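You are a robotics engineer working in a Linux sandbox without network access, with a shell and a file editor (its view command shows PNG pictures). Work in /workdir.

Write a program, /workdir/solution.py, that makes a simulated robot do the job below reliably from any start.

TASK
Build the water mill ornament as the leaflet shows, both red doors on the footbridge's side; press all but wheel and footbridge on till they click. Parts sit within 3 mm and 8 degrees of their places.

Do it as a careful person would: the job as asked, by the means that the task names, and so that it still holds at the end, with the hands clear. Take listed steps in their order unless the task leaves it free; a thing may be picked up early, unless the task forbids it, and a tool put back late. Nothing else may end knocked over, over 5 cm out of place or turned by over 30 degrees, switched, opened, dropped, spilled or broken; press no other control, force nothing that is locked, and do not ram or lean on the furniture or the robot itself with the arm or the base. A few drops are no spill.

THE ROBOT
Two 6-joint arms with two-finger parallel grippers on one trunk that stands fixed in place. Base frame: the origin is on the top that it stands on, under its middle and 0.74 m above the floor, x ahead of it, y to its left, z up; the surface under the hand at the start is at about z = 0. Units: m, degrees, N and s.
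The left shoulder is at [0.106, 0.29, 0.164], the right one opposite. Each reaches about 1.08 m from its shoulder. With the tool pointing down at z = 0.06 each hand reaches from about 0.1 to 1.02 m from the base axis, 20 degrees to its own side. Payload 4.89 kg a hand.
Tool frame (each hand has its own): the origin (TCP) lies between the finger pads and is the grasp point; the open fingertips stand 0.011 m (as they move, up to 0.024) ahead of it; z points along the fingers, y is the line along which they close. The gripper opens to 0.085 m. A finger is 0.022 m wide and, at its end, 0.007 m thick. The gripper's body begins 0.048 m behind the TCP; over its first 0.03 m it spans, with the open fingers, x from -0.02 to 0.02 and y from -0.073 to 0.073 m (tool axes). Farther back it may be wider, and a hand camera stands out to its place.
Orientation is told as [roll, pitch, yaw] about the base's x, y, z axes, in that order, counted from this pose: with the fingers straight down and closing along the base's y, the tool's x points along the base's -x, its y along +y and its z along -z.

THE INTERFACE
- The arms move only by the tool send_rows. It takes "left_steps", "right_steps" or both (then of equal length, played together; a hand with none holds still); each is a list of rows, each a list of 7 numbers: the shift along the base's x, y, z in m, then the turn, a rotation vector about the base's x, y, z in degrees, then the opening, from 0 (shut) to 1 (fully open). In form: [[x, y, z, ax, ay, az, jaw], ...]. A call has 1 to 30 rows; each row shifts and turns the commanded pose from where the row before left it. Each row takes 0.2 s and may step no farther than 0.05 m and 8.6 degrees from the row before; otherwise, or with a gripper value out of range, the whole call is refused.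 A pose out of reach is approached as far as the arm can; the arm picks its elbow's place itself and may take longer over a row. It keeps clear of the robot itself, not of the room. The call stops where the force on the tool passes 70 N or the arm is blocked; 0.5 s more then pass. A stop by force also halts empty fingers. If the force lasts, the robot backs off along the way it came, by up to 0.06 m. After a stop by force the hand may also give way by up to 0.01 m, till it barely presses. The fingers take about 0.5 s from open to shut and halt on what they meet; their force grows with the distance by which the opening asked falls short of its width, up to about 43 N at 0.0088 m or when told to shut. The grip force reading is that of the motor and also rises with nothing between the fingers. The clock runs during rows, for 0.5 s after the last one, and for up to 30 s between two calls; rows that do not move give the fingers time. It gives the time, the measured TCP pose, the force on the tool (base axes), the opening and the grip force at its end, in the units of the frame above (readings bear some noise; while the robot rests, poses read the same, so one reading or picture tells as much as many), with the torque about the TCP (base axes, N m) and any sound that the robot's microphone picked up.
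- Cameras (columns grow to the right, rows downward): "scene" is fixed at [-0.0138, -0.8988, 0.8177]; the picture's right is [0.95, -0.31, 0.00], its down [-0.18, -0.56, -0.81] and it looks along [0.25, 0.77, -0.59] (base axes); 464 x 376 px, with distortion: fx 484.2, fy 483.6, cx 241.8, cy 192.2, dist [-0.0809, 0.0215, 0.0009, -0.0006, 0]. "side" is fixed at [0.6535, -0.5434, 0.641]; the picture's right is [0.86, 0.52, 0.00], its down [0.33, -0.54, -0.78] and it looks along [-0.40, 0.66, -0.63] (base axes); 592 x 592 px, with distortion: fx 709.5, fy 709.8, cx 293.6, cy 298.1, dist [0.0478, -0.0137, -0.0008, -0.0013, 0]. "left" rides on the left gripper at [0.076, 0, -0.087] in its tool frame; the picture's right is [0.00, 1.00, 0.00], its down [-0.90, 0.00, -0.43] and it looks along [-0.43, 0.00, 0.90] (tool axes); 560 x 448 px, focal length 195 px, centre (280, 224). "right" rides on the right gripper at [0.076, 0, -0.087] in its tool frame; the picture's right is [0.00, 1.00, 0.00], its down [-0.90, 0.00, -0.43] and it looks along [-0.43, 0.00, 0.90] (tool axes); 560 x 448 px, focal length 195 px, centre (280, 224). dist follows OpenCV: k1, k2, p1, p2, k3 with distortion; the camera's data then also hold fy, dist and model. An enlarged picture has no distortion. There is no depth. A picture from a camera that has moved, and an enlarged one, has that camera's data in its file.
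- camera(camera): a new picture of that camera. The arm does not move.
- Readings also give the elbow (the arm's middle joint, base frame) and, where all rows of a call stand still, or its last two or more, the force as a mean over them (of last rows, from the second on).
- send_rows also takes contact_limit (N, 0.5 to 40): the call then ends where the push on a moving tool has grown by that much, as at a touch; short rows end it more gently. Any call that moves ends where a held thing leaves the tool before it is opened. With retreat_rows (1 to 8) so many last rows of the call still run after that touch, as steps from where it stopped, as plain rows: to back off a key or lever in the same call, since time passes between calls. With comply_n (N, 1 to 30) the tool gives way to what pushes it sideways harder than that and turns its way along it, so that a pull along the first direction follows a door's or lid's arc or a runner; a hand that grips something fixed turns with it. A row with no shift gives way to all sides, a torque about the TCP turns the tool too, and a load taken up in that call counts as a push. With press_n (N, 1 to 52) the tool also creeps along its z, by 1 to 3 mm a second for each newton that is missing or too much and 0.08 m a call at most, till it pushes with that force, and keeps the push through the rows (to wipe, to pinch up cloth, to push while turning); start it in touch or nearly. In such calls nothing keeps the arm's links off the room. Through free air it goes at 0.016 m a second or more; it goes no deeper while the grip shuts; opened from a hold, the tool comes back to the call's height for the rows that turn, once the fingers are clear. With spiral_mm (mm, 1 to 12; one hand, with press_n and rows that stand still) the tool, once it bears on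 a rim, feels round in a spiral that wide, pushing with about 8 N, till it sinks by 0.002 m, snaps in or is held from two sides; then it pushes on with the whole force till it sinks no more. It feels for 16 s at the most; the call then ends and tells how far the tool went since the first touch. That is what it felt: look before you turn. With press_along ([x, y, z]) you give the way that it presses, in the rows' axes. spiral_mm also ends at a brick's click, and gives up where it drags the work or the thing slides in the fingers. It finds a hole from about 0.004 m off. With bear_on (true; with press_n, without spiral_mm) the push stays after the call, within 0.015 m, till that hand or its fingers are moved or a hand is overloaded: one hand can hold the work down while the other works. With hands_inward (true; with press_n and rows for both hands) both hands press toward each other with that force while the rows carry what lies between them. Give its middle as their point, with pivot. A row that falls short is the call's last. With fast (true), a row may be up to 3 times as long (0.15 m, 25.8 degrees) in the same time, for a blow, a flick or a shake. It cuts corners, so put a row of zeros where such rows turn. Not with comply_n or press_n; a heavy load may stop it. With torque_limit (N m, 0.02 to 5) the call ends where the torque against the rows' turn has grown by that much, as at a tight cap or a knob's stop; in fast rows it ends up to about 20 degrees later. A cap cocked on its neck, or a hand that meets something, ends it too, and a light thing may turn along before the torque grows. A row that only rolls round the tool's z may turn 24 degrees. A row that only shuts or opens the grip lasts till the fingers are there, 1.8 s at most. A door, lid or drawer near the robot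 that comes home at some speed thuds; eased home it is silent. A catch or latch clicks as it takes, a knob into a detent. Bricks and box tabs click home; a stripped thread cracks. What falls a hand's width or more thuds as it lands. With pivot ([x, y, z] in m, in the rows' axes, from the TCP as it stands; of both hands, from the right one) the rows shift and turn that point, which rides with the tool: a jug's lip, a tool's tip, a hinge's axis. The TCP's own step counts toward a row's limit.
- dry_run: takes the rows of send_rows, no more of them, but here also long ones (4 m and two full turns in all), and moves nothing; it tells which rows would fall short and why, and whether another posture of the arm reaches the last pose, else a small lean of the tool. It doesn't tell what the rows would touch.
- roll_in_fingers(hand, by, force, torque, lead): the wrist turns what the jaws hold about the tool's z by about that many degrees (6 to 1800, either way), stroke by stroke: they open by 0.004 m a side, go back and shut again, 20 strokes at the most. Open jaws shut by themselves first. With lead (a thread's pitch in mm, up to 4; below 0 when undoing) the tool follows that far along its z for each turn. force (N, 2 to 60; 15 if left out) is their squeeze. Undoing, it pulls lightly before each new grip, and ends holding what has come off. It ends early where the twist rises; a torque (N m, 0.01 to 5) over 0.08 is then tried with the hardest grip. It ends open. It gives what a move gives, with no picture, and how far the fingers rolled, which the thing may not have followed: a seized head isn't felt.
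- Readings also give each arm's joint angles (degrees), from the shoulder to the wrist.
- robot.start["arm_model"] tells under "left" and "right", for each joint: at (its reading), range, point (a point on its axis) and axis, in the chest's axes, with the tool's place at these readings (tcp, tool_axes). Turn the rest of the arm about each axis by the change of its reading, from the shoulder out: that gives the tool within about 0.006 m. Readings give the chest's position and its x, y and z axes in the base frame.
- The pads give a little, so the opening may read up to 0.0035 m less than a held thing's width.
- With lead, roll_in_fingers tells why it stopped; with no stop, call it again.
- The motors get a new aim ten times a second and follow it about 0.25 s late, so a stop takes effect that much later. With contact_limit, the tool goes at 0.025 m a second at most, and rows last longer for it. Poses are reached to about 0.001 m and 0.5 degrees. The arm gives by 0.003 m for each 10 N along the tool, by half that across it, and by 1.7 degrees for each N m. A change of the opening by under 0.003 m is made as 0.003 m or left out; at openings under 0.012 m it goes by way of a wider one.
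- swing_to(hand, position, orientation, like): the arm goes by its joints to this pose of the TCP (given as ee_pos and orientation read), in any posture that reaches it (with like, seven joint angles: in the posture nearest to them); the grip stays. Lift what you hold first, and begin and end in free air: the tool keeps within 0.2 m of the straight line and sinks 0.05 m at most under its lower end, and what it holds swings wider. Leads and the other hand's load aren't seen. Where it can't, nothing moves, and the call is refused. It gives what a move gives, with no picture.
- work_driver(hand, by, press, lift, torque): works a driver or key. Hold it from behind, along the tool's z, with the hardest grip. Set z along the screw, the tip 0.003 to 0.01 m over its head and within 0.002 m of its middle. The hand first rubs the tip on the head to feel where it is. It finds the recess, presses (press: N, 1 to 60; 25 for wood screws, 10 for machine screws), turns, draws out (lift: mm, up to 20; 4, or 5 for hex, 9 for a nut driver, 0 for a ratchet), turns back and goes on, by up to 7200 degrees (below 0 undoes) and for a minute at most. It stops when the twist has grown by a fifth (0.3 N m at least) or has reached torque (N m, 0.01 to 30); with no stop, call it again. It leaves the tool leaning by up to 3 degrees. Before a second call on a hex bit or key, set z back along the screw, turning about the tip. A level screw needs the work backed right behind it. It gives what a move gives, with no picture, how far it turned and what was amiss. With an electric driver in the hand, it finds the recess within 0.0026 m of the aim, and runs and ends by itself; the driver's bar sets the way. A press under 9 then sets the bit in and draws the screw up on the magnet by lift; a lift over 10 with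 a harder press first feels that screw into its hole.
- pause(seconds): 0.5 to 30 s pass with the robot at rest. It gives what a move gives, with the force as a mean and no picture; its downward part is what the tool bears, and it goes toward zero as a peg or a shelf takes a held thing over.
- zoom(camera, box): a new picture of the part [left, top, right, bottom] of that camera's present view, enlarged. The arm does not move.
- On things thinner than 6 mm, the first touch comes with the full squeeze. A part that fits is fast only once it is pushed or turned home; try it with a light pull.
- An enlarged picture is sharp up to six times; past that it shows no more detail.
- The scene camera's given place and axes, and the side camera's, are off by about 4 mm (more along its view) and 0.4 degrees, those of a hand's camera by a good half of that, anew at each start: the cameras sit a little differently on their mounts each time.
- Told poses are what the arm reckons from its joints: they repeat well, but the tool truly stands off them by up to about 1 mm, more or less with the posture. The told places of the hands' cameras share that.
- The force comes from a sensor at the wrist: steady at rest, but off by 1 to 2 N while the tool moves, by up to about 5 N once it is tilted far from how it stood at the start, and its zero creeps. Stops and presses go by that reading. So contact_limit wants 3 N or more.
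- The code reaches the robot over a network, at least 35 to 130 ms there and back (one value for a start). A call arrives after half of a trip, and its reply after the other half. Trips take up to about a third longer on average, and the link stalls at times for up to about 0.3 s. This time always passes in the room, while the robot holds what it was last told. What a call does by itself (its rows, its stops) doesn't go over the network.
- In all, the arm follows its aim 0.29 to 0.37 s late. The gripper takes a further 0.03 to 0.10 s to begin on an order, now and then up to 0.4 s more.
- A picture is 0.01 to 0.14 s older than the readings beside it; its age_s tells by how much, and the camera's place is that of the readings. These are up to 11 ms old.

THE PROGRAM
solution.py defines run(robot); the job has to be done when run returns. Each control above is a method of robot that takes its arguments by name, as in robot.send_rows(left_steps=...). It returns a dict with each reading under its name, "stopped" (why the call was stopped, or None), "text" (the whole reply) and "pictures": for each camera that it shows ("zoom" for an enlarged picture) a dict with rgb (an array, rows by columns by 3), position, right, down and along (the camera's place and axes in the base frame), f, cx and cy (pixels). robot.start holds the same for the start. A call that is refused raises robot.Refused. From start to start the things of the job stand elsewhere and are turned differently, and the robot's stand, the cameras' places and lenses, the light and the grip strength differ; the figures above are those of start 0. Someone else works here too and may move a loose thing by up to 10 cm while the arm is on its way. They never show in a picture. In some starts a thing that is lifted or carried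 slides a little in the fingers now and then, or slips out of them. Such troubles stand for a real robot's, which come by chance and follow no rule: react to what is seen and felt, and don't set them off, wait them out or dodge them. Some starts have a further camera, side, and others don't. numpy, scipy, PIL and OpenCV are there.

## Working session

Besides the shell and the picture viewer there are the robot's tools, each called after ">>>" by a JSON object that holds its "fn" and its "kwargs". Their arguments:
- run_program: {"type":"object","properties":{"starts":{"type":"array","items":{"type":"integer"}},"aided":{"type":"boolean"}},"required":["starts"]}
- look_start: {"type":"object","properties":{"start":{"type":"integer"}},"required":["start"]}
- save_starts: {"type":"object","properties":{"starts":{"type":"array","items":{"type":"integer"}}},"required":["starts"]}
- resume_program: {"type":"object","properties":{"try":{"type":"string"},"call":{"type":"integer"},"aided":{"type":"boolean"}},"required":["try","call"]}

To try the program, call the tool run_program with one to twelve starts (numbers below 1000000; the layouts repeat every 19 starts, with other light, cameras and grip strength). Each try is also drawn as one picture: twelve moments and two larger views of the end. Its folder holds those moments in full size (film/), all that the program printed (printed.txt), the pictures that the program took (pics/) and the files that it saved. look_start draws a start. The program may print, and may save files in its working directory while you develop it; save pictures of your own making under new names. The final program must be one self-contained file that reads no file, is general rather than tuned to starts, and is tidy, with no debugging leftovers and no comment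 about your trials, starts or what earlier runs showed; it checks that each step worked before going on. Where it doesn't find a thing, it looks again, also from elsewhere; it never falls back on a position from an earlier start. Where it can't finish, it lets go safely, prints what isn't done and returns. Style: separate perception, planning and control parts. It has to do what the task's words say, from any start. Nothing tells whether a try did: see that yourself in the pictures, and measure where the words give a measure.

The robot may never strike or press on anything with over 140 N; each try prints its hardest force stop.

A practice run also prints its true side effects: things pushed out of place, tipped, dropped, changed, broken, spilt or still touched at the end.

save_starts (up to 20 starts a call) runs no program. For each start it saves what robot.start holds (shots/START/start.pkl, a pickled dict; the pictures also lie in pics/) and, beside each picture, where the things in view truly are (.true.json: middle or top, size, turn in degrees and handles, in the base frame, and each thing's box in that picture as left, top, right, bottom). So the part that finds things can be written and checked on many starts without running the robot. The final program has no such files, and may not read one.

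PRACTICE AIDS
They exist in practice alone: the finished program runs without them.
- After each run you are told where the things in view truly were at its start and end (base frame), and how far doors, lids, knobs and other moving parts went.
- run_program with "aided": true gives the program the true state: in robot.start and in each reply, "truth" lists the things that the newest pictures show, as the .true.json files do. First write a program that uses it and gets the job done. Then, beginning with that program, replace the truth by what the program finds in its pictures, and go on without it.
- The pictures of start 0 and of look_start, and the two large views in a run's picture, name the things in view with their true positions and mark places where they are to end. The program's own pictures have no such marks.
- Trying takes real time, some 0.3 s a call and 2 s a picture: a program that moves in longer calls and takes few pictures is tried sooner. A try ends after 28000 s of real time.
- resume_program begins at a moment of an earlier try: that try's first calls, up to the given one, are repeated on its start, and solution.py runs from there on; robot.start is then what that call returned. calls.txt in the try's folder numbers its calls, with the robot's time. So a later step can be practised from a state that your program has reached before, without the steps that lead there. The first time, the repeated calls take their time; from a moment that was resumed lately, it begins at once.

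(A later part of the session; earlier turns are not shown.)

```bash
cd /workdir; cat runs/026_start105/log.txt | grep -v "feel False\|revise  \|trim" | cut -c1-200 | sed -n 1,200p | tail -70
```

```text
171/346 #26 place_in_hand wheel d[0.0 0.0 0.0|0.0 0.0 0.0] sh0.24 ag0.27 T-err[ 0.2 -0.4  0.2] tilt0 yaw-97.0 0.2s
172/346 #27 pinpoint base d[-0.3 0.2 0.0|0.0 -0.0 -0.1] sh0.38 ag0.60 T-err[-4.   0.9  0. ] tilt0 yaw82.0 0.2s
180/359    feel True off [0.18 0.02 3.24] F [0.  0.6 1.3] 0.001
186/371 #28 identify wheel n2 [213.5 22.1 60.9|-0.2 -0.2 82.3] sure=True d[0.6 0.2 0.1|0.2 -0.2 -0.0] sh0.34 ag0.63 T-err[ 0.5  0.1 -0.1] tilt0 yaw-98.0 1.5s
186/371    seated True d[0.6 0.2 0.1|0.2 -0.2 -0.0]
186/371    seated True d[0.6 0.2 0.1|0.2 -0.2 -0.0]
195/381 #31 identify base n2 [226.8 -10.4 9.0|0.0 -0.1 82.4] sure=True d[0.2 -0.2 0.0|0.1 0.0 0.1] sh0.34 ag0.67 T-err[-3.8  0.7  0. ] tilt0 yaw82.0 1.8s
200/398 #32 identify stone storey n2 [349.1 279.4 9.0|-0.0 -0.0 156.0] sure=False d[-0.8 -0.2 -0.5|-0.3 -0.1 89.9] sh0.27 ag0.79 T-err[ 0.1 -0.5 -0.5] tilt0 yaw156.0 5.8s
203/413 #33 identify stone storey n3 [349.0 279.5 9.0|0.0 -0.0 156.1] sure=False d[-0.9 -0.1 -0.5|-0.3 -0.1 90.0] sh0.21 ag0.79 T-err[ 0.1 -0.4 -0.5] tilt0 yaw156.0 8.1s
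205/424 #34 identify stone storey n4 [349.1 279.6 9.0|0.0 -0.0 156.1] sure=False d[-0.8 -0.0 -0.5|-0.3 -0.1 90.0] sh0.28 ag0.71 T-err[ 0.1 -0.3 -0.5] tilt0 yaw156.0 10.9s
205/424 SETBACK the stone storey is not as it seemed @ inspect < is_seated < build_in < take_step < build
210/438 #36 revise stone storey:None T[0.349, 0.28, 0.032] 9.7s
215/450 #38 revise stone storey:[356.6 286.8 24.0|173.1 -7.5 65.8] T-err[ 11.2   8.4 -30.1] tilt0 yaw156.0 9.4s
219/466 #39 identify base n2 [226.8 -10.2 9.0|0.0 -0.0 82.4] sure=True d[-0.0 0.2 -0.0|0.0 0.0 -0.1] sh0.34 ag0.67 T-err[-3.8  0.9 -0. ] tilt0 yaw82.0 1.6s
223/474 #40 identify stone storey n2 [349.3 279.9 9.0|0.1 0.0 -24.0] sure=False d[-7.3 -6.9 -15.1|167.4 63.2 16.0] sh0.31 ag0.57 T-err[ 0.2 -0.2 -0.5] tilt0 yaw156.0 5.5s
225/482 #41 identify stone storey n3 [349.0 279.8 9.0|-0.0 -0.0 156.0] sure=False d[-7.6 -7.0 -15.0|60.0 -158.9 -0.7] sh0.24 ag0.67 T-err[-0.  -0.2 -0.5] tilt0 yaw156.0 7.6s
227/493 #42 identify stone storey n4 [349.0 279.8 9.0|-0.0 -0.0 156.0] sure=False d[-7.6 -7.0 -15.1|60.0 -158.9 -0.6] sh0.22 ag0.70 T-err[ 0.  -0.1 -0.5] tilt0 yaw156.0 9.7s
227/493 SETBACK the stone storey is not as it seemed @ inspect < is_seated < build_in < take_step < build
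232/506 #44 revise stone storey:[230.4 -45.0 52.6|89.2 -0.2 -97.3] T-err[-140.9 -322.1   20.8] tilt0 yaw156.0 0.9s
236/512 #45 identify base n2 [226.8 -10.2 9.0|-0.0 0.1 82.3] sure=True d[-0.0 0.0 0.0|-0.1 -0.0 -0.0] sh0.34 ag0.62 T-err[-3.9  0.9  0. ] tilt0 yaw82.0 1.6s
240/519 #46 identify stone storey n2 [227.6 -29.3 12.7|88.6 21.9 -97.9] sure=False d[-2.8 15.7 -39.9|22.1 -2.4 -0.4] sh0.20 ag0.52 T-err[-143.7 -306.4  -18.9] tilt0 yaw156.0 4.9s
242/526 #47 identify stone storey n3 None sure=False None  T[0.349, 0.28, 0.032] 6.3s
242/526 SETBACK the stone storey is not as it seemed @ inspect < is_seated < build_in < take_step < build
247/535 #49 revise stone storey:None T[0.349, 0.28, 0.032] 9.2s
252/547 #51 revise stone storey:None T[0.349, 0.28, 0.032] 9.3s
257/560 #53 revise wheel rest:moved None T[0.25, -0.2, 0.031] stone storey:None T[0.349, 0.28, 0.032] 10.0s
257/560 #54 revise stone storey:[349.4 280.4 9.4|0.2 -0.3 66.1] T-err[ 0.5  0.2 -0.1] tilt0 yaw156.0 0.5s
261/577 #57 identify base n2 [227.2 -10.4 9.0|0.0 0.0 82.4] sure=True d[0.4 -0.2 -0.0|-0.0 0.0 0.1] sh0.35 ag0.67 T-err[-3.5  0.7 -0. ] tilt0 yaw82.0 1.6s
265/586 #58 identify stone storey n2 [349.0 279.6 8.3|0.3 0.2 156.2] sure=False d[-0.4 -0.7 -1.0|-0.5 -0.1 90.1] sh0.39 ag0.72 T-err[-0.  -0.2 -1.2] tilt0 yaw156.0 6.5s
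267/597 #59 identify stone storey n3 [349.2 279.4 8.4|0.2 0.4 156.2] sure=False d[-0.1 -1.0 -1.0|-0.7 -0.2 90.1] sh0.33 ag0.62 T-err[ 0.2 -0.4 -1.1] tilt0 yaw156.0 7.9s
269/609 #60 identify stone storey n4 [349.2 279.4 8.5|0.3 0.3 156.2] sure=False d[-0.2 -0.9 -0.9|-0.6 -0.1 90.1] sh0.31 ag0.67 T-err[ 0.1 -0.4 -1. ] tilt0 yaw156.0 12.6s
269/609 SETBACK the stone storey is not as it seemed @ inspect < is_seated < build_in < take_step < build
274/625 #62 revise wheel rest:[252.9 -197.4 8.8|4.2 2.9 -0.7] T-err[ 4.   1.  -0.2] tilt0 yaw-90.0 stone storey:[206.7 -39.3 71.5|-176.6 0.3 82.0] T-err[-143.7 -319.2   17.1] tilt0 yaw156.0 1.1s
278/632 #63 identify base n2 [227.0 -10.5 9.0|-0.0 -0.0 82.4] sure=True d[-0.2 -0.1 -0.0|-0.0 -0.0 -0.0] sh0.33 ag0.65 T-err[-3.7  0.6 -0. ] tilt0 yaw82.0 1.4s
282/641 #64 identify stone storey n2 None sure=False None  T[0.349, 0.28, 0.032] 4.6s
282/641 SETBACK the stone storey is not as it seemed @ inspect < is_seated < build_in < take_step < build
287/648 #66 revise stone storey:None T[0.349, 0.28, 0.032] 8.9s
292/660 #68 revise stone storey:None T[0.349, 0.28, 0.032] 10.0s
297/674 #70 revise wheel rest:moved None T[0.25, -0.2, 0.031] stone storey:None T[0.349, 0.28, 0.032] 9.2s
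297/674 #71 revise stone storey:[349.1 280.5 9.7|0.5 -0.4 66.1] T-err[0.3 0.2 0.2] tilt0 yaw156.0 0.5s
297/674 #73 revise stone storey:moved None T[0.349, 0.28, 0.032] 8.5s
301/698 #74 identify base n2 [226.9 -10.3 9.0|-0.0 -0.0 82.4] sure=True d[-0.1 0.2 0.0|0.0 -0.0 0.0] sh0.31 ag0.67 T-err[-3.8  0.8  0. ] tilt0 yaw82.0 1.8s
301/698 SETBACK the stone storey is not in sight @ __missing__ < inspect < is_seated < build_in < take_step
306/702 #76 revise wheel rest:[249.5 -197.4 8.6|4.0 1.2 -0.1] T-err[-0.1  1.  -0.5] tilt0 yaw-90.0 stone storey:[349.9 280.4 9.4|0.2 -0.3 66.1] T-err[ 1.   0.3 -0.1] tilt0 yaw156.0 1.0s
310/708 #77 identify base n2 [226.8 -10.6 9.0|-0.0 -0.0 82.4] sure=True d[-0.1 -0.2 -0.0|0.0 -0.0 -0.0] sh0.34 ag0.67 T-err[-3.9  0.5 -0. ] tilt0 yaw82.0 1.5s
314/717 #78 identify stone storey n2 [349.2 279.6 8.2|0.4 -0.2 -113.9] sure=False d[-0.7 -0.8 -1.2|-0.4 -0.0 179.9] sh0.40 ag0.68 T-err[-0.  -0.2 -1.3] tilt0 yaw156.0 2.1s
316/721 #79 identify stone storey n3 [349.2 279.6 8.5|0.2 0.3 156.1] sure=False d[-0.7 -0.8 -0.9|-0.7 -0.2 89.9] sh0.31 ag0.70 T-err[ 0.2 -0.2 -1. ] tilt0 yaw156.0 7.5s
318/732 #80 identify stone storey n4 [349.1 279.6 8.4|0.2 0.2 156.1] sure=False d[-0.7 -0.9 -0.9|-0.5 -0.2 89.9] sh0.35 ag0.67 T-err[ 0.1 -0.3 -1.1] tilt0 yaw156.0 9.7s
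318/732 SETBACK the stone storey is not as it seemed @ inspect < is_seated < build_in < take_step < build
323/745 #82 revise stone storey:[230.9 -46.0 52.3|90.2 -2.2 -97.2] T-err[-140.4 -323.1   20.2] tilt0 yaw156.0 0.8s
327/752 #83 identify base n2 [226.9 -10.4 9.0|-0.0 -0.0 82.4] sure=True d[0.2 0.2 0.0|0.0 -0.0 -0.0] sh0.34 ag0.63 T-err[-3.8  0.7  0. ] tilt0 yaw82.0 1.3s
331/758 #84 identify stone storey n2 None sure=False None  T[0.349, 0.28, 0.032] 4.8s
331/758 SETBACK the stone storey is not as it seemed @ inspect < is_seated < build_in < take_step < build
336/765 #86 revise stone storey:None T[0.349, 0.28, 0.032] 9.6s
341/778 #88 revise stone storey:[353.6 284.4 33.5|-177.2 1.0 -115.6] T-err[  5.8   4.3 -21. ] tilt0 yaw156.0 9.7s
345/793 #89 identify base n2 [227.0 -10.5 9.0|-0.0 -0.0 82.4] sure=True d[0.1 -0.1 -0.0|0.0 -0.1 -0.0] sh0.33 ag0.66 T-err[-3.7  0.6 -0. ] tilt0 yaw82.0 2.4s
349/804 #90 identify stone storey n2 [349.2 279.8 8.8|0.1 0.2 156.1] sure=False d[-4.4 -4.6 -24.7|-167.9 -61.9 -4.2] sh0.23 ag0.57 T-err[ 0.1 -0.1 -0.7] tilt0 yaw156.0 7.1s
351/813 #91 identify stone storey n3 [349.2 279.8 8.9|0.2 0.2 156.1] sure=False d[-4.4 -4.6 -24.6|-167.9 -61.9 -4.2] sh0.23 ag0.64 T-err[ 0.2 -0.  -0.6] tilt0 yaw156.0 8.2s
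353/824 #92 identify stone storey n4 [349.1 279.6 8.5|0.1 0.1 156.1] sure=False d[-4.5 -4.8 -25.0|-167.8 -61.9 -4.1] sh0.24 ag0.65 T-err[ 0.1 -0.2 -1. ] tilt0 yaw156.0 13.3s
353/824 SETBACK the stone storey is not as it seemed @ inspect < is_seated < build_in < take_step < build
358/841 #94 revise stone storey:None T[0.349, 0.28, 0.032] 9.5s
363/853 #96 revise stone storey:None T[0.349, 0.28, 0.032] 9.9s
368/866 #98 revise wheel rest:moved None T[0.25, -0.2, 0.031] stone storey:None T[0.349, 0.28, 0.032] 10.3s
368/866 #99 revise stone storey:[349.6 280.3 10.5|0.1 -0.4 66.1] T-err[0.6 0.1 1. ] tilt0 yaw156.0 0.5s
372/884 #102 identify base n2 [227.0 -10.5 9.0|0.0 -0.0 82.4] sure=True d[-0.0 -0.0 -0.0|0.0 -0.0 0.0] sh0.33 ag0.67 T-err[-3.7  0.6 -0. ] tilt0 yaw82.0 2.6s
376/894 #103 identify stone storey n2 [349.0 279.9 9.0|0.0 0.0 156.1] sure=False d[-0.6 -0.4 -1.5|-0.4 -0.3 90.0] sh0.34 ag0.78 T-err[ 0.  -0.1 -0.5] tilt0 yaw156.0 6.1s
378/902 #104 identify stone storey n3 [349.1 279.8 9.0|0.0 -0.0 156.0] sure=False d[-0.5 -0.5 -1.5|-0.4 -0.2 89.9] sh0.32 ag0.69 T-err[ 0.1 -0.2 -0.5] tilt0 yaw156.0 8.7s
380/914 #105 identify stone storey n4 [349.1 279.8 9.0|0.0 0.0 156.1] sure=False d[-0.5 -0.5 -1.5|-0.4 -0.2 90.0] sh0.31 ag0.73 T-err[ 0.1 -0.2 -0.5] tilt0 yaw156.0 13.1s
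380/914 SETBACK the stone storey is not as it seemed @ inspect < is_seated < build_in < take_step < build
381/932 END cpu 403
```

```bash
cd /workdir; cat runs/026_start107/log.txt | grep -v "feel False\|revise  \|trim" | cut -c1-170 | grep -n -A70 "MOVE stone" | head -130
```

```text
41:172/358 MOVE stone storey left cost 6.2 lean 48/52 w50 gap5.0 tip [  0.   -10.85  15.72] to [178.9 274.6 9.0|0.0 0.0 30.0]
42-177/397 #29 pinpoint stone storey d[-0.3 0.6 -0.0|-0.0 -0.0 -0.0] sh0.47 ag0.79 T-err[-0.4 -0.  -0.1] tilt13 yaw21.0 0.1s
43-181/406    shut 0.0499 42.8 F [ 1.  -0.1 -4.2]
44-186/414 #30 place_in_hand stone storey d[0.0 0.0 0.0|0.0 0.0 0.0] sh0.22 ag0.86 T-err[-0.2 -0.3 -0.6] tilt1 yaw31.0 0.4s
45-193/425    feel True off [0.58 0.46 3.24] F [ 1.3  0.3 -4. ] 0.001
46-199/436 #31 identify stone storey n2 [179.4 275.1 9.0|-0.0 -0.0 30.4] sure=True d[0.5 0.5 0.0|-0.0 -0.0 0.4] sh0.14 ag0.79 T-err[ 0.4  0.1 -0.5] tilt0 yaw31.0 5.4s
47-199/436    plan 14.4s
48:199/436 MOVE stone storey left cost 3.8 lean 7/7 w50 gap5.0 tip [  0.   -24.24  35.56] to [233.8 59.4 27.0|-0.0 -0.0 -93.5]
49-203/460 #32 pinpoint stone storey d[-0.0 0.1 -0.0|-0.0 -0.0 -0.1] sh0.41 ag0.87 T-err[ 0.4  0.1 -0.5] tilt0 yaw31.0 0.1s
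50-207/469    shut 0.0499 42.6 F [ 0.3  0.4 -0.4]
51-213/482 #33 place_in_hand stone storey d[0.0 0.0 0.0|0.0 0.0 0.0] sh0.25 ag0.93 T-err[-0.4 -0.4 -0.3] tilt0 yaw-93.0 0.1s
52-214/482 #34 pinpoint base d[-0.1 0.2 -0.0|0.0 0.0 0.0] sh0.36 ag0.61 T-err[ 4.4 -0.1 -0. ] tilt0 yaw-93.0 0.2s
53-221/493    feel True off [-0.03 -0.46  4.12] F [-0.5  0.1  0.9] 0.001
54-223/496    ! ['heard: snap']
55-224/498    press (10, 16, 22)  n2 d[0.1 0.4 -1.1|-0.1 0.2 0.1] F [2.4 0.5 2.8]
56-235/516 #37 identify base n2 [214.0 28.9 9.0|0.0 0.0 -93.6] sure=True d[0.2 0.2 -0.0|0.0 -0.0 -0.1] sh0.20 ag0.69 T-err[ 4.6  0.  -0. ] tilt0 yaw-93.0 1.4s
57-239/524 #38 identify timbered storey n2 [306.3 240.5 9.0|-0.0 0.0 -8.7] sure=True d[-0.6 0.5 0.6|0.1 -1.4 -0.4] sh0.17 ag0.69 T-err[-0.7 -0.5 -0.5] tilt0 yaw-9.0 1.5s
58-239/524 MOVE timbered storey left cost 1.4 lean 0/0 w50 gap5.0 tip [2.  0.  5.5] to [233.9 59.7 67.0|0.0 0.0 -93.6]
59-244/537 #39 pinpoint timbered storey d[-0.1 0.1 0.0|-0.0 -0.0 -0.2] sh0.54 ag0.66 T-err[-0.8 -0.4 -0.5] tilt0 yaw-9.0 0.1s
60-248/546    shut 0.0499 42.4 F [-0.1  0.   0.3]
61-252/552 #40 place_in_hand timbered storey d[0.0 0.0 0.0|0.0 0.0 0.0] sh0.29 ag0.40 T-err[0.2 0.3 0.5] tilt0 yaw-94.0 0.3s
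62-253/552 #41 pinpoint base d[-0.3 0.1 0.0|0.0 0.0 0.0] sh0.35 ag0.56 T-err[4.3 0.1 0. ] tilt0 yaw-93.0 0.2s
63-260/564    feel True off [-0.25 -0.01  4.38] F [-0.4  0.7  1.1] 0.001
64-264/569    press (10, 16, 22)  n3 d[0.2 0.3 0.0|0.4 -0.1 -0.5] F [0.1 0.6 3. ]
65-270/580 #42 identify timbered storey n2 [233.9 58.9 67.9|0.0 -0.7 -93.7] sure=True d[0.2 -1.0 0.9|-0.7 -0.0 -0.1] sh0.16 ag0.76 T-err[-0.2 -0.9 -0.6] tilt0 yaw-94.0 1.7s
66-270/580    seated True d[0.2 -1.0 0.9|-0.7 -0.0 -0.1]
67-270/580    seated True d[0.2 -1.0 0.9|-0.7 -0.0 -0.1]
68-270/580 PRESS timbered storey misfit [1.35 0.72]
69-271/584    shut 0.0 33.8 F [ 0.7 -0.1  0.3]
70-273/588 #43 pinpoint timbered storey d[-0.3 0.3 0.0|0.0 -0.0 -0.3] sh0.46 ag0.81 T-err[-0.4 -0.5 -0.6] tilt0 yaw-94.0 0.1s
71-277/597    feel True off [ 0.57 -0.49  4.  ] F [0.8 0.  0.3] 0.001
72-279/600    ! ['heard: snap']
73-280/601    press (15, 25, 35, 45, 52)  n2 d[-0.6 0.5 -1.1|-0.1 -0.1 0.1] F [ 0.7 -0.9  3.2]
74-290/614 #46 identify base n2 [214.3 28.8 9.0|-0.0 0.0 -93.7] sure=True d[0.6 -0.2 0.0|0.0 0.0 -0.1] sh0.21 ag0.68 T-err[ 5.  -0.1  0. ] tilt0 yaw-93.0 1.4s
75-294/622 #47 identify roof n2 [364.9 142.4 9.0|0.0 -0.0 5.6] sure=True d[-1.4 0.8 0.3|-0.2 0.3 0.1] sh0.14 ag0.88 T-err[-0.2  0.4 -0. ] tilt0 yaw6.0 5.1s
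76-294/622 MOVE roof left cost 1.5 lean 0/0 w52 gap5.0 tip [ 0. -0.  6.] to [234.4 59.6 101.0|0.0 0.0 -93.7]
77-300/640 #48 pinpoint roof d[0.6 -0.0 0.0|-0.0 0.0 -0.4] sh0.51 ag0.90 T-err[ 0.4  0.4 -0. ] tilt0 yaw6.0 0.1s
78-304/649    shut 0.0518 42.1 F [0.6 1.  0.6]
79-308/656 #49 place_in_hand roof d[0.0 0.0 0.0|0.0 0.0 0.0] sh0.11 ag0.69 T-err[-0.1  0.1  0.3] tilt0 yaw-94.0 0.2s
80-309/656 #50 pinpoint base d[-0.7 -0.3 0.0|-0.0 0.0 0.1] sh0.35 ag0.48 T-err[ 4.2 -0.4  0. ] tilt0 yaw-93.0 0.1s
81-316/667    feel True off [-0.03 -0.25  4.29] F [0.7 0.7 0.8] 0.001
82-320/673    press (10, 16, 22)  n3 d[-0.6 0.5 0.2|-0.1 -0.1 0.0] F [ 2.7 -1.   0.6]
83-321/674    ! ['heard: pop']
84-326/686 #51 identify roof n2 [233.3 58.7 103.6|-0.3 -0.2 -94.2] sure=True d[-0.3 -0.7 2.6|-0.2 0.3 -0.6] sh0.16 ag0.91 T-err[ 0.4 -0.3 -0.4] tilt0 yaw-94.0 4.3s
85-326/686    seated True d[-0.3 -0.7 2.6|-0.2 0.3 -0.6]
86-326/686    seated True d[-0.3 -0.7 2.6|-0.2 0.3 -0.6]
87-326/686 PRESS roof misfit [2.73 0.73]
88-327/692    shut 0.0 31.7 F [ 0.8 -0.4  0.1]
89-330/699 #52 pinpoint roof d[0.1 0.1 0.0|0.0 -0.0 0.3] sh0.43 ag0.90 T-err[ 0.5 -0.2 -0.4] tilt0 yaw-94.0 0.1s
90-334/708    feel True off [ 0.24 -0.88  3.69] F [0.2 0.5 1.2] 0.001
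91-335/710    ! ['heard: snap']
92-336/711    press (15, 25, 35, 45, 52)  n1 d[0.0 0.2 -1.5|0.0 0.0 0.0] F [0.1 1.1 2.8]
93-346/724 #55 identify base n2 [214.8 28.2 9.0|-0.0 -0.0 -93.6] sure=True d[1.2 -0.3 0.0|-0.0 0.0 -0.1] sh0.23 ag0.67 T-err[5.4 0.3 0. ] tilt0 yaw-93.0 1.4s
94-352/736 #56 identify chimney pot n2 [256.7 190.3 15.8|87.8 7.5 -138.1] sure=True d[13.7 -15.5 -1.3|-2.2 5.7 -176.5] sh0.15 ag0.76 T-err[0.4 0.5 0.2] tilt88 yaw-133.0 4.3s
95-352/736 MOVE chimney pot left cost 1.1 lean 2/2 w15 gap5.0 tip [ 0.   2.  11.5] to [354.6 94.1 15.8|-87.8 0.0 37.5]
96-358/753 #57 pinpoint chimney pot d[-0.5 -0.4 0.0|-0.0 -0.0 -1.5] sh0.42 ag0.77 T-err[0.1 0.2 0.2] tilt88 yaw-133.0 0.1s
97-362/762    shut 0.0147 42.2 F [ 0.2  1.  -0.2]
98-366/768 #58 place_in_hand chimney pot d[0.0 0.0 0.0|0.0 0.0 0.0] sh0.12 ag0.06 T-err[-0. -0. -0.] tilt89 yaw-137.0 0.1s
99-373/778    feel True off [0.13 0.34 2.85] F [0.4 0.9 0. ] 0.001
100-381/794 #59 identify chimney pot n2 [354.7 93.8 15.8|87.8 7.5 -140.3] sure=True d[0.1 -0.3 -0.0|-107.9 134.5 6.8] sh0.13 ag0.79 T-err[0.6 0.2 0.2] tilt87 yaw-134.0 4.5s
101-382/803 MOVE chimney pot right cost 7.0 lean 35/52 w15 gap5.0 tip [ 0.   -0.71 12.04] to [347.9 102.9 9.0|0.0 0.0 0.0]
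102-387/816 #60 pinpoint chimney pot d[-0.8 0.2 0.0|0.0 0.0 -1.6] sh0.49 ag0.74 T-err[0.1 0.6 0.2] tilt87 yaw-134.0 0.1s
103-391/825    shut 0.0147 43.0 F [ 0.6  0.8 -0.3]
104-395/834 #61 place_in_hand chimney pot d[0.0 0.0 0.0|0.0 0.0 0.0] sh0.30 ag0.47 T-err[0.1 0.  1. ] tilt1 yaw-110.0 0.1s
105-399/842    feel True off [-0.08 -0.45  3.57] F [1.6 1.3 0.9] 0.001
106-406/855 #62 identify chimney pot n2 [348.0 101.8 9.0|0.0 0.0 -30.6] sure=True d[0.1 -1.0 0.0|0.0 0.0 -30.6] sh0.30 ag0.72 T-err[ 0.  -0.2  0. ] tilt0 yaw-111.0 0.8s
107-406/855 MOVE chimney pot right cost 1.6 lean 0/0 w15 gap5.0 tip [ 0. -0.  5.] to [235.8 75.0 136.0|0.0 0.0 176.4]
108-411/869 #63 pinpoint chimney pot d[0.1 0.3 0.0|-0.0 -0.0 0.0] sh0.45 ag0.84 T-err[0.2 0.1 0. ] tilt0 yaw-111.0 0.1s
109-415/878    shut 0.0147 43.1 F [0.7 0.5 1.6]
110-419/884 #64 place_in_hand chimney pot d[0.0 0.0 0.0|0.0 0.0 0.0] sh0.37 ag0.17 T-err[-0.3 -0.4  0.2] tilt1 yaw-114.0 0.2s
111-420/884 #65 pinpoint base d[-1.0 0.0 0.0|0.0 0.0 0.3] sh0.48 ag0.48 T-err[4.4 0.4 0. ] tilt0 yaw-93.0 0.2s
112-428/896    feel True off [-0.07  0.03  6.02] F [-0.1 -0.2  1.7] 0.001
113-432/902    press (5, 6, 6, 7)  n3 d[0.2 0.0 -0.1|0.0 0.0 0.0] F [0.  0.1 3. ]
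114-433/903    ! ['heard: snap']
115-434/905    press (10, 16, 22)  n1 d[0.4 -0.2 -1.0|-0.0 -0.0 0.5] F [0.5 0.  2.8]
116-445/920 #68 identify base n2 [214.4 27.8 9.0|0.0 -0.1 -93.4] sure=True d[0.6 -0.5 0.0|-0.1 -0.0 -0.1] sh0.38 ag0.62 T-err[ 5.  -0.1  0. ] tilt0 yaw-93.0 2.0s
117-452/935 #69 identify footbridge n2 [375.2 -0.8 9.0|-0.1 -0.0 115.6] sure=True d[-0.1 0.1 -1.3|-0.6 -1.1 -0.8] sh0.45 ag0.71 T-err[ 0.2  0.2 -0.8] tilt0 yaw-64.0 2.0s
118-452/935 MOVE footbridge right cost 1.9 lean 0/0 w26 gap5.0 tip [14.   0.  15.6] to [170.5 -2.7 27.0|0.0 0.0 86.6]
```

```bash
cd /workdir; sed -n '312,340p' runs/026_start107/calls.txt | cut -c1-420; grep -l "pop" runs/*/log.txt; grep -h "heard" runs/*/log.txt | sed 's/.*heard/heard/' | sort | uniq -c
```

```text
312 661.2 s send_rows
313 662.2 s send_rows
314 663.3 s send_rows
315 665.9 s send_rows
316 667.2 s send_rows
317 668.6 s send_rows
318 670.1 s send_rows
319 671.5 s send_rows
320 673.0 s send_rows
321 674.5 s send_rows
322 678.9 s send_rows
323 681.0 s send_rows
324 681.1 s zoom
325 685.5 s send_rows
326 685.6 s zoom
327 691.6 s send_rows
328 698.4 s send_rows
329 699.2 s send_rows
330 699.3 s zoom
331 700.4 s send_rows
332 704.5 s send_rows
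333 707.2 s send_rows
334 708.5 s send_rows
335 710.0 s send_rows
336 711.4 s send_rows
337 715.9 s send_rows
338 718.0 s send_rows
339 718.1 s zoom
340 718.2 s zoom
runs/017_start27/log.txt
runs/018_start0/log.txt
runs/022_start2/log.txt
runs/026_start107/log.txt
runs/026_start109/log.txt
runs/026_start110/log.txt
      1 heard: pop']
    107 heard: snap']
      4 heard: snap, pop']
      1 heard: snap, pop, pop']
      1 heard: snap, snap']
      1 heard: thud', 'stopped in row 11 (right hand): the held thing left the tool; the commanded pose is now the measured one']
      1 heard: thud', 'stopped in row 13 (right hand): the held thing left the tool; the commanded pose is now the measured one']
      1 heard: thud', 'stopped in row 14 (right hand): the held thing left the tool; the commanded pose is now the measured one']
      2 heard: thud', 'stopped in row 20 (right hand): the held thing left the tool; the commanded pose is now the measured one']
      1 heard: thud', 'stopped in row 4 (right hand): the held thing left the tool; the commanded pose is now the measured one']
      1 heard: thud', 'stopped in row 9 (left hand): the held thing left the tool; the commanded pose is now the measured one']
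      2 heard: thud']
```

View /workdir/runs/026_start107/film.png

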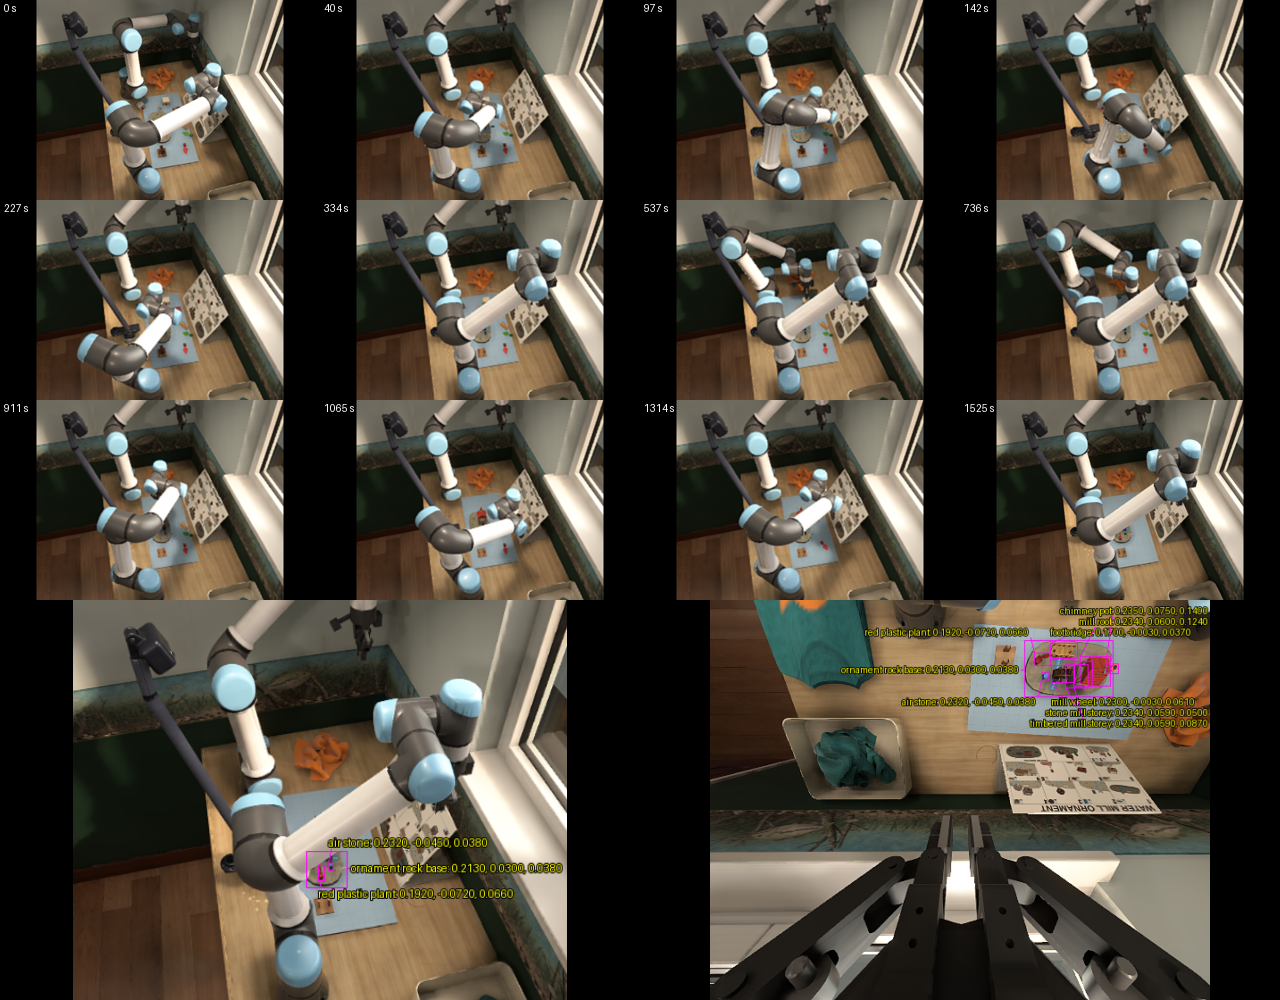

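```bash
cd /workdir; for f in $(grep -l "pop" runs/*/log.txt); do echo == $f; grep -v "feel False\|revise  \|trim" $f | cut -c1-170 | grep -B7 -A12 "pop"; done
```

```text
== runs/017_start27/log.txt
373/723 MOVE chimney pot right cost 1.6 lean 0/0 w15 gap5.0 tip [ 0. -0.  5.] to [241.4 90.0 136.0|0.0 0.0 -91.7]
378/734 #56 pinpoint chimney pot d[0.1 -0.4 0.0|-0.0 -0.0 0.0] sh0.60 ag0.40 T-err[ 0.9 -0.3 -0. ] tilt0 yaw-105.0 0.1s
382/742    shut 0.0147 39.0 F [-0.4  0.3  0.4]
387/750 #57 place_in_hand chimney pot d[0.0 0.0 0.0|0.0 0.0 0.0] sh0.45 ag0.40 T-err[ 1.1  0.1 -0.6] tilt0 yaw-93.0 0.2s
388/750 #58 pinpoint base d[-0.1 0.1 0.0|-0.0 0.0 -0.1] sh0.40 ag0.54 T-err[4.4 0.8 0. ] tilt0 yaw-92.0 0.2s
395/761    feel True off [0.08 0.45 9.1 ] F [-0.4 -0.7  0.7] 0.001
400/768    press (5, 6, 6, 7)  n4 d[0.0 0.1 -0.1|0.0 0.0 0.0] F [-0.1 -0.5  2.8]
403/773    ! ['heard: snap, pop']
404/774    ! ['heard: snap']
404/774    press (10, 16, 22)  n3 d[0.2 -0.8 -6.2|0.1 -0.2 0.0] F [0.1 0.  0.9]
417/798 #61 identify footbridge n2 [331.0 -130.1 9.0|0.0 -0.0 -10.4] sure=True d[-0.1 0.6 0.3|0.2 1.2 -179.8] sh0.50 ag0.65 T-err[-0.  -0.1 -0.7] tilt0 yaw170.0 1.5s
417/798 MOVE footbridge right cost 1.7 lean 0/0 w26 gap5.0 tip [-0.   0.  15.6] to [178.9 11.0 27.0|-0.0 -0.0 -91.8]
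422/811 #62 pinpoint footbridge d[-0.1 -0.1 -0.0|0.0 0.0 -0.2] sh0.61 ag0.82 T-err[-0.1 -0.2 -0.7] tilt0 yaw170.0 0.1s
426/819    shut 0.026 38.7 F [-0.1 -0.2  0.4]
432/834 #63 place_in_hand footbridge d[0.0 0.0 0.0|0.0 0.0 0.0] sh0.28 ag0.73 T-err[-0.2  0.5 -0.5] tilt0 yaw88.0 0.3s
433/834 #64 pinpoint base d[0.2 0.1 -0.0|-0.0 0.0 0.1] sh0.37 ag0.67 T-err[ 4.7 -0.1 -0. ] tilt0 yaw-92.0 0.2s
440/847    feel True off [ 0.35 -0.09  2.9 ] F [-0.2  0.2  0.7] 0.001
446/859 #65 identify footbridge n2 [179.6 10.5 27.0|0.0 0.0 -92.0] sure=True d[0.4 -0.5 -0.0|0.0 -0.0 -0.3] sh0.15 ag0.80 T-err[ 0.6  0.5 -0.7] tilt0 yaw88.0 1.6s
446/859    seated True d[0.4 -0.5 -0.0|0.0 -0.0 -0.3]
457/876 #68 identify green plant n2 [402.9 -25.6 20.7|-97.8 -0.5 116.3] sure=True d[-1.2 0.5 0.9|-151.2 -73.2 -22.6] sh0.28 ag0.85 T-err[-0.  -0.2  0.4] tilt98 yaw-64.0 1
== runs/018_start0/log.txt
325/634    press (10, 16, 22)  n3 d[0.4 -0.3 0.1|0.5 -0.1 0.0] F [ 0.6 -0.6  3.4]
332/652 #48 identify roof n2 [286.4 72.4 102.7|-0.0 -0.2 -88.6] sure=True d[-0.1 0.1 1.7|-0.2 0.0 0.6] sh0.33 ag0.93 T-err[ 0.4 -1.5 -0.3] tilt0 yaw-88.0 1.1s
332/652    seated True d[-0.1 0.1 1.7|-0.2 0.0 0.6]
332/652 PRESS roof misfit [1.7  0.67]
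333/655    shut 0.0 34.6 F [0.2 0.  0.7]
335/659 #49 pinpoint roof d[-0.2 0.4 -0.0|0.0 -0.0 0.1] sh0.49 ag0.94 T-err[ 0.2 -1.1 -0.3] tilt0 yaw-88.0 0.1s
339/669    feel True off [-0.08  0.37  3.21] F [-0.2  0.2  1.7] 0.001
342/673    ! ['heard: snap, pop']
343/675    ! ['heard: snap']
343/675    press (15, 25, 35, 45, 52)  n3 d[-0.8 -1.5 -1.2|0.1 0.0 0.0] F [0.5 1.3 3.1]
355/695 #52 identify chimney pot n2 [443.1 -53.7 15.8|87.9 7.5 -34.6] sure=True d[11.6 18.2 -0.7|3.1 -6.3 -179.0] sh0.43 ag0.77 T-err[-0.1 -0.8  0.2] tilt88 yaw138.0 1.0s
355/695 MOVE chimney pot right cost 6.9 lean 28/60 w15 gap5.0 tip [ 0.    0.22 11.38] to [410.0 80.5 9.0|0.0 0.0 -150.0]
360/708 #53 pinpoint chimney pot d[-0.6 -0.7 0.0|0.0 -0.0 -0.7] sh0.51 ag0.79 T-err[-0.8 -1.4  0.2] tilt88 yaw138.0 0.1s
364/717    shut 0.0147 42.7 F [1.  0.4 1.5]
370/735 #54 place_in_hand chimney pot d[0.0 0.0 0.0|0.0 0.0 0.0] sh0.40 ag0.31 T-err[-0.6 -0.5  1.9] tilt3 yaw135.0 0.2s
377/746    feel True off [ 0.15 -0.09  5.16] F [1.8 1.6 0.1] 0.001
383/759 #55 identify chimney pot n2 [411.1 80.1 9.0|-0.1 -0.0 -177.7] sure=True d[1.0 -0.4 -0.0|0.1 0.1 -27.7] sh0.39 ag0.75 T-err[ 0.1 -0.9  0. ] tilt0 yaw135.0 1.2s
383/759 MOVE chimney pot right cost 1.6 lean 0/0 w15 gap5.0 tip [ 0. -0.  5.] to [286.2 88.3 136.0|0.0 0.0 30.7]
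389/775 #56 pinpoint chimney pot d[-0.1 0.1 0.0|0.0 0.0 0.0] sh0.51 ag0.70 T-err[ 0.  -0.8  0. ] tilt0 yaw135.0 0.1s
393/784    shut 0.0145 42.8 F [0.6 0.7 1.4]
== runs/022_start2/log.txt
342/668 MOVE chimney pot right cost 1.6 lean 0/0 w15 gap5.0 tip [ 0. -0.  5.] to [324.5 99.3 136.0|0.0 0.0 0.6]
348/686 #53 pinpoint chimney pot d[-0.3 -1.0 0.0|0.0 0.0 0.0] sh0.51 ag0.82 T-err[0.8 0.2 0. ] tilt0 yaw135.0 0.1s
352/695    shut 0.0148 48.7 F [-0.4 -0.2  0.9]
357/702 #54 place_in_hand chimney pot d[0.0 0.0 0.0|0.0 0.0 0.0] sh0.18 ag0.43 T-err[ 0.2  0.2 -0.2] tilt0 yaw150.0 0.2s
358/702 #55 pinpoint base d[-0.0 0.7 0.0|0.0 0.0 -0.2] sh0.43 ag0.64 T-err[4.5 1.2 0. ] tilt0 yaw-90.0 0.3s
363/711    feel True off [ 0.04 -0.01  9.3 ] F [-0.3 -0.9  0.6] 0.001
368/718    press (5, 6, 6, 7)  n4 d[-0.2 0.1 -0.1|0.0 0.0 0.0] F [ 0.3 -0.7  3.3]
370/721    ! ['heard: snap, pop']
371/723    press (10, 16, 22)  n2 d[-0.2 -0.6 -6.5|0.2 -0.1 -0.1] F [ 0.2 -3.6  0.4]
384/743 #58 identify footbridge n2 [384.5 -152.2 9.0|0.0 -0.0 90.5] sure=True d[0.1 -2.2 -1.1|-1.2 -1.5 -0.2] sh0.19 ag0.74 T-err[ 0.5  0.8 -0.8] tilt0 yaw-90.0 1.5s
384/743 MOVE footbridge right cost 1.5 lean 0/0 w26 gap5.0 tip [-0.   0.  15.6] to [265.2 18.6 27.0|0.0 0.0 90.4]
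389/755 #59 pinpoint footbridge d[-0.3 0.5 0.0|0.0 -0.0 0.1] sh0.60 ag0.87 T-err[ 0.2  1.3 -0.8] tilt0 yaw-90.0 0.1s
393/764    shut 0.026 48.6 F [-0.3 -0.3  0.9]
399/780 #60 place_in_hand footbridge d[0.0 0.0 0.0|0.0 0.0 0.0] sh0.29 ag0.86 T-err[-0.1  1.1 -0.3] tilt0 yaw-90.0 0.1s
400/780 #61 pinpoint base d[-1.3 0.1 0.0|0.0 0.0 0.3] sh0.41 ag0.61 T-err[3.1 1.3 0. ] tilt0 yaw-90.0 0.3s
407/792    feel True off [ 0.38 -0.32  3.11] F [-0.2  0.2  0.4] 0.001
413/804 #62 identify footbridge n2 [264.3 17.8 27.0|0.0 0.0 -89.0] sure=True d[0.3 -0.8 0.0|0.0 0.1 -179.7] sh0.06 ag0.75 T-err[ 0.3  0.7 -0.8] tilt0 yaw-89.0 1.7s
413/804    seated True d[0.3 -0.8 0.0|0.0 -0.0 0.3]
424/819 #65 identify green plant n2 [449.8 -1.4 20.7|97.8 -3.5 30.8] sure=True d[1.4 -1.9 0.6|-2.0 2.5 -4.9] sh0.12 ag0.66 T-err[-1.7 -2.1  0.4] tilt98 yaw37.0 4.8s
424/819 MOVE green plant right cost 1.2 lean 0/0 w19 gap5.0 tip [0.   2.93 9.39] to [439.0 131.2 20.8|-97.8 0.0 -157.5]
== runs/026_start107/log.txt
294/622 MOVE roof left cost 1.5 lean 0/0 w52 gap5.0 tip [ 0. -0.  6.] to [234.4 59.6 101.0|0.0 0.0 -93.7]
300/640 #48 pinpoint roof d[0.6 -0.0 0.0|-0.0 0.0 -0.4] sh0.51 ag0.90 T-err[ 0.4  0.4 -0. ] tilt0 yaw6.0 0.1s
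304/649    shut 0.0518 42.1 F [0.6 1.  0.6]
308/656 #49 place_in_hand roof d[0.0 0.0 0.0|0.0 0.0 0.0] sh0.11 ag0.69 T-err[-0.1  0.1  0.3] tilt0 yaw-94.0 0.2s
309/656 #50 pinpoint base d[-0.7 -0.3 0.0|-0.0 0.0 0.1] sh0.35 ag0.48 T-err[ 4.2 -0.4  0. ] tilt0 yaw-93.0 0.1s
316/667    feel True off [-0.03 -0.25  4.29] F [0.7 0.7 0.8] 0.001
320/673    press (10, 16, 22)  n3 d[-0.6 0.5 0.2|-0.1 -0.1 0.0] F [ 2.7 -1.   0.6]
321/674    ! ['heard: pop']
326/686 #51 identify roof n2 [233.3 58.7 103.6|-0.3 -0.2 -94.2] sure=True d[-0.3 -0.7 2.6|-0.2 0.3 -0.6] sh0.16 ag0.91 T-err[ 0.4 -0.3 -0.4] tilt0 yaw-94.0 4.3s
326/686    seated True d[-0.3 -0.7 2.6|-0.2 0.3 -0.6]
326/686    seated True d[-0.3 -0.7 2.6|-0.2 0.3 -0.6]
326/686 PRESS roof misfit [2.73 0.73]
327/692    shut 0.0 31.7 F [ 0.8 -0.4  0.1]
330/699 #52 pinpoint roof d[0.1 0.1 0.0|0.0 -0.0 0.3] sh0.43 ag0.90 T-err[ 0.5 -0.2 -0.4] tilt0 yaw-94.0 0.1s
334/708    feel True off [ 0.24 -0.88  3.69] F [0.2 0.5 1.2] 0.001
335/710    ! ['heard: snap']
336/711    press (15, 25, 35, 45, 52)  n1 d[0.0 0.2 -1.5|0.0 0.0 0.0] F [0.1 1.1 2.8]
346/724 #55 identify base n2 [214.8 28.2 9.0|-0.0 -0.0 -93.6] sure=True d[1.2 -0.3 0.0|-0.0 0.0 -0.1] sh0.23 ag0.67 T-err[5.4 0.3 0. ] tilt0 yaw-93.0 1.4s
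352/736 #56 identify chimney pot n2 [256.7 190.3 15.8|87.8 7.5 -138.1] sure=True d[13.7 -15.5 -1.3|-2.2 5.7 -176.5] sh0.15 ag0.76 T-err[0.4 0.5 0.2] tilt88 yaw-133.0 4.3s
352/736 MOVE chimney pot left cost 1.1 lean 2/2 w15 gap5.0 tip [ 0.   2.  11.5] to [354.6 94.1 15.8|-87.8 0.0 37.5]
== runs/026_start109/log.txt
330/644 #52 identify chimney pot n2 [355.7 5.6 9.0|-0.0 0.0 -29.4] sure=True d[0.6 -0.2 -0.0|0.0 0.0 -29.4] sh0.33 ag0.70 T-err[-0.3 -0.4 -0. ] tilt0 yaw76.0 0.7s
330/644 MOVE chimney pot right cost 1.6 lean 0/0 w15 gap5.0 tip [ 0. -0.  5.] to [224.2 8.4 136.0|0.0 0.0 -178.4]
335/658 #53 pinpoint chimney pot d[0.2 0.5 0.0|-0.0 0.0 -0.0] sh0.46 ag0.77 T-err[-0.2  0.1 -0. ] tilt0 yaw76.0 0.1s
339/668    shut 0.0144 36.3 F [ 0.4 -0.2  0.5]
343/674 #54 place_in_hand chimney pot d[0.0 0.0 0.0|0.0 0.0 0.0] sh0.36 ag0.35 T-err[-0.3 -0.1 -0.2] tilt0 yaw77.0 0.2s
344/674 #55 pinpoint base d[-0.2 0.9 0.0|-0.0 0.0 0.2] sh0.43 ag0.47 T-err[4.9 1.1 0. ] tilt0 yaw-88.0 0.2s
351/686    feel True off [-0.02 -0.2   4.18] F [ 0.6 -0.3  1.4] 0.001
353/689    ! ['heard: snap, pop']
354/690    ! ['heard: snap']
354/690    press (10, 16, 22)  n2 d[-0.3 -0.1 -1.2|0.2 -0.3 0.5] F [ 0.3 -0.6  3.1]
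365/707 #58 identify base n2 [207.5 -39.6 9.0|0.1 0.1 -88.4] sure=True d[0.2 -0.3 -0.0|0.1 -0.1 -0.3] sh0.36 ag0.54 T-err[ 5.  -0.3 -0. ] tilt0 yaw-88.0 1.6s
371/719 #59 identify footbridge n2 [268.2 -238.6 9.0|-0.0 0.0 -168.7] sure=True d[-1.7 -0.2 -0.5|-0.5 0.9 -0.3] sh0.37 ag0.67 T-err[ 0.2 -0.6 -0.8] tilt0 yaw-169.0 1.4s
371/719 MOVE footbridge right cost 1.7 lean 0/0 w26 gap5.0 tip [-0.   0.  15.6] to [166.4 -73.8 27.0|0.0 0.0 -88.4]
376/731 #60 pinpoint footbridge d[0.3 0.1 0.0|0.0 -0.0 -0.0] sh0.50 ag0.79 T-err[ 0.5 -0.4 -0.8] tilt0 yaw-169.0 0.1s
380/740    shut 0.026 37.4 F [ 0.5 -0.4  0.3]
385/752 #61 place_in_hand footbridge d[0.0 0.0 0.0|0.0 0.0 0.0] sh0.16 ag0.68 T-err[0.3 0.6 0.3] tilt0 yaw-88.0 0.1s
386/752 #62 pinpoint base d[-0.4 -0.1 0.0|-0.0 0.0 0.3] sh0.34 ag0.53 T-err[ 4.6 -0.3  0. ] tilt0 yaw-88.0 0.2s
393/765    feel True off [0.37 0.7  3.22] F [ 0.  -0.3  0.5] 0.001
400/778 #63 identify footbridge n2 [167.1 -73.6 27.0|0.0 0.0 91.7] sure=True d[0.9 0.4 0.0|0.0 0.0 179.9] sh0.23 ag0.81 T-err[ 0.1  0.4 -0.8] tilt0 yaw-88.0 1.5s
400/778    seated True d[0.9 0.4 0.0|0.0 0.0 179.9]
== runs/026_start110/log.txt
416/832 #67 identify chimney pot n2 [431.1 123.7 9.0|0.1 -0.0 155.7] sure=True d[-0.4 1.8 -0.0|-0.1 0.0 -24.3] sh0.54 ag0.77 T-err[ 0.1 -0.3 -0. ] tilt0 yaw-14.0 0.7s
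416/832 MOVE chimney pot left cost 1.6 lean 0/0 w15 gap5.0 tip [ 0. -0.  5.] to [338.1 -19.6 136.0|0.0 0.0 18.0]
422/848 #68 pinpoint chimney pot d[0.3 -0.0 0.0|0.0 0.0 -0.0] sh0.53 ag0.69 T-err[ 0.4 -0.3 -0. ] tilt0 yaw-14.0 0.1s
426/857    shut 0.0144 50.1 F [ 0.1 -0.1  0.7]
430/864 #69 place_in_hand chimney pot d[0.0 0.0 0.0|0.0 0.0 0.0] sh0.45 ag0.42 T-err[-0.5 -0.7 -0.5] tilt0 yaw-2.0 0.1s
431/864 #70 pinpoint base d[-0.3 -0.4 -0.0|0.0 0.0 0.2] sh0.47 ag-0.33 T-err[-2.6 -3.2 -0. ] tilt0 yaw138.0 0.2s
438/876    feel True off [ 0.08 -0.06  4.5 ] F [0.  0.2 1. ] 0.001
440/878    ! ['heard: snap, pop, pop']
441/880    ! ['heard: snap, snap']
441/880    press (10, 16, 22)  n2 d[0.1 -0.1 -1.1|-0.1 0.1 -0.0] F [0.5 0.5 0.7]
452/897 #73 identify base n2 [314.3 25.8 8.6|-0.4 -0.1 138.0] sure=True d[0.1 0.2 -0.4|0.3 -0.2 -0.1] sh0.49 ag0.23 T-err[-2.6 -3.1 -0.4] tilt0 yaw138.0 1.3s
458/908 #74 identify footbridge n2 [475.0 -158.2 9.0|0.0 -0.0 3.8] sure=True d[-2.7 0.2 -0.9|-1.3 -1.3 179.5] sh0.51 ag0.72 T-err[-0.  -0.3 -0.8] tilt0 yaw4.0 1.6s
458/908 MOVE footbridge left cost 1.6 lean 0/0 w26 gap5.0 tip [-0.   0.  15.6] to [317.8 78.9 27.0|0.0 0.0 -42.0]
464/923 #75 pinpoint footbridge d[0.1 -0.1 0.0|-0.0 -0.0 -0.2] sh0.61 ag0.82 T-err[ 0.1 -0.4 -0.8] tilt0 yaw4.0 0.1s
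469/933    shut 0.0261 49.9 F [-0.3  0.1  1.2]
474/947 #76 place_in_hand footbridge d[0.0 0.0 0.0|0.0 0.0 0.0] sh0.38 ag-0.69 T-err[ 0.2 -0.2 -0.8] tilt0 yaw-42.0 0.1s
475/947 #77 pinpoint base d[0.4 0.1 -0.0|0.0 -0.0 0.2] sh0.43 ag0.48 T-err[-2.1 -3.1 -0. ] tilt0 yaw138.0 0.2s
487/975 #78 identify footbridge n2 [317.6 78.5 27.0|-0.1 0.0 137.6] sure=True d[-0.4 -0.5 -0.0|-0.1 -0.1 179.4] sh0.53 ag0.69 T-err[-0.4 -0.5 -0.8] tilt0 yaw-42.0 2.8s
487/975    seated True d[-0.4 -0.5 -0.0|0.0 -0.1 -0.6]
487/975    seated True d[-0.4 -0.5 -0.0|0.0 -0.1 -0.6]
```

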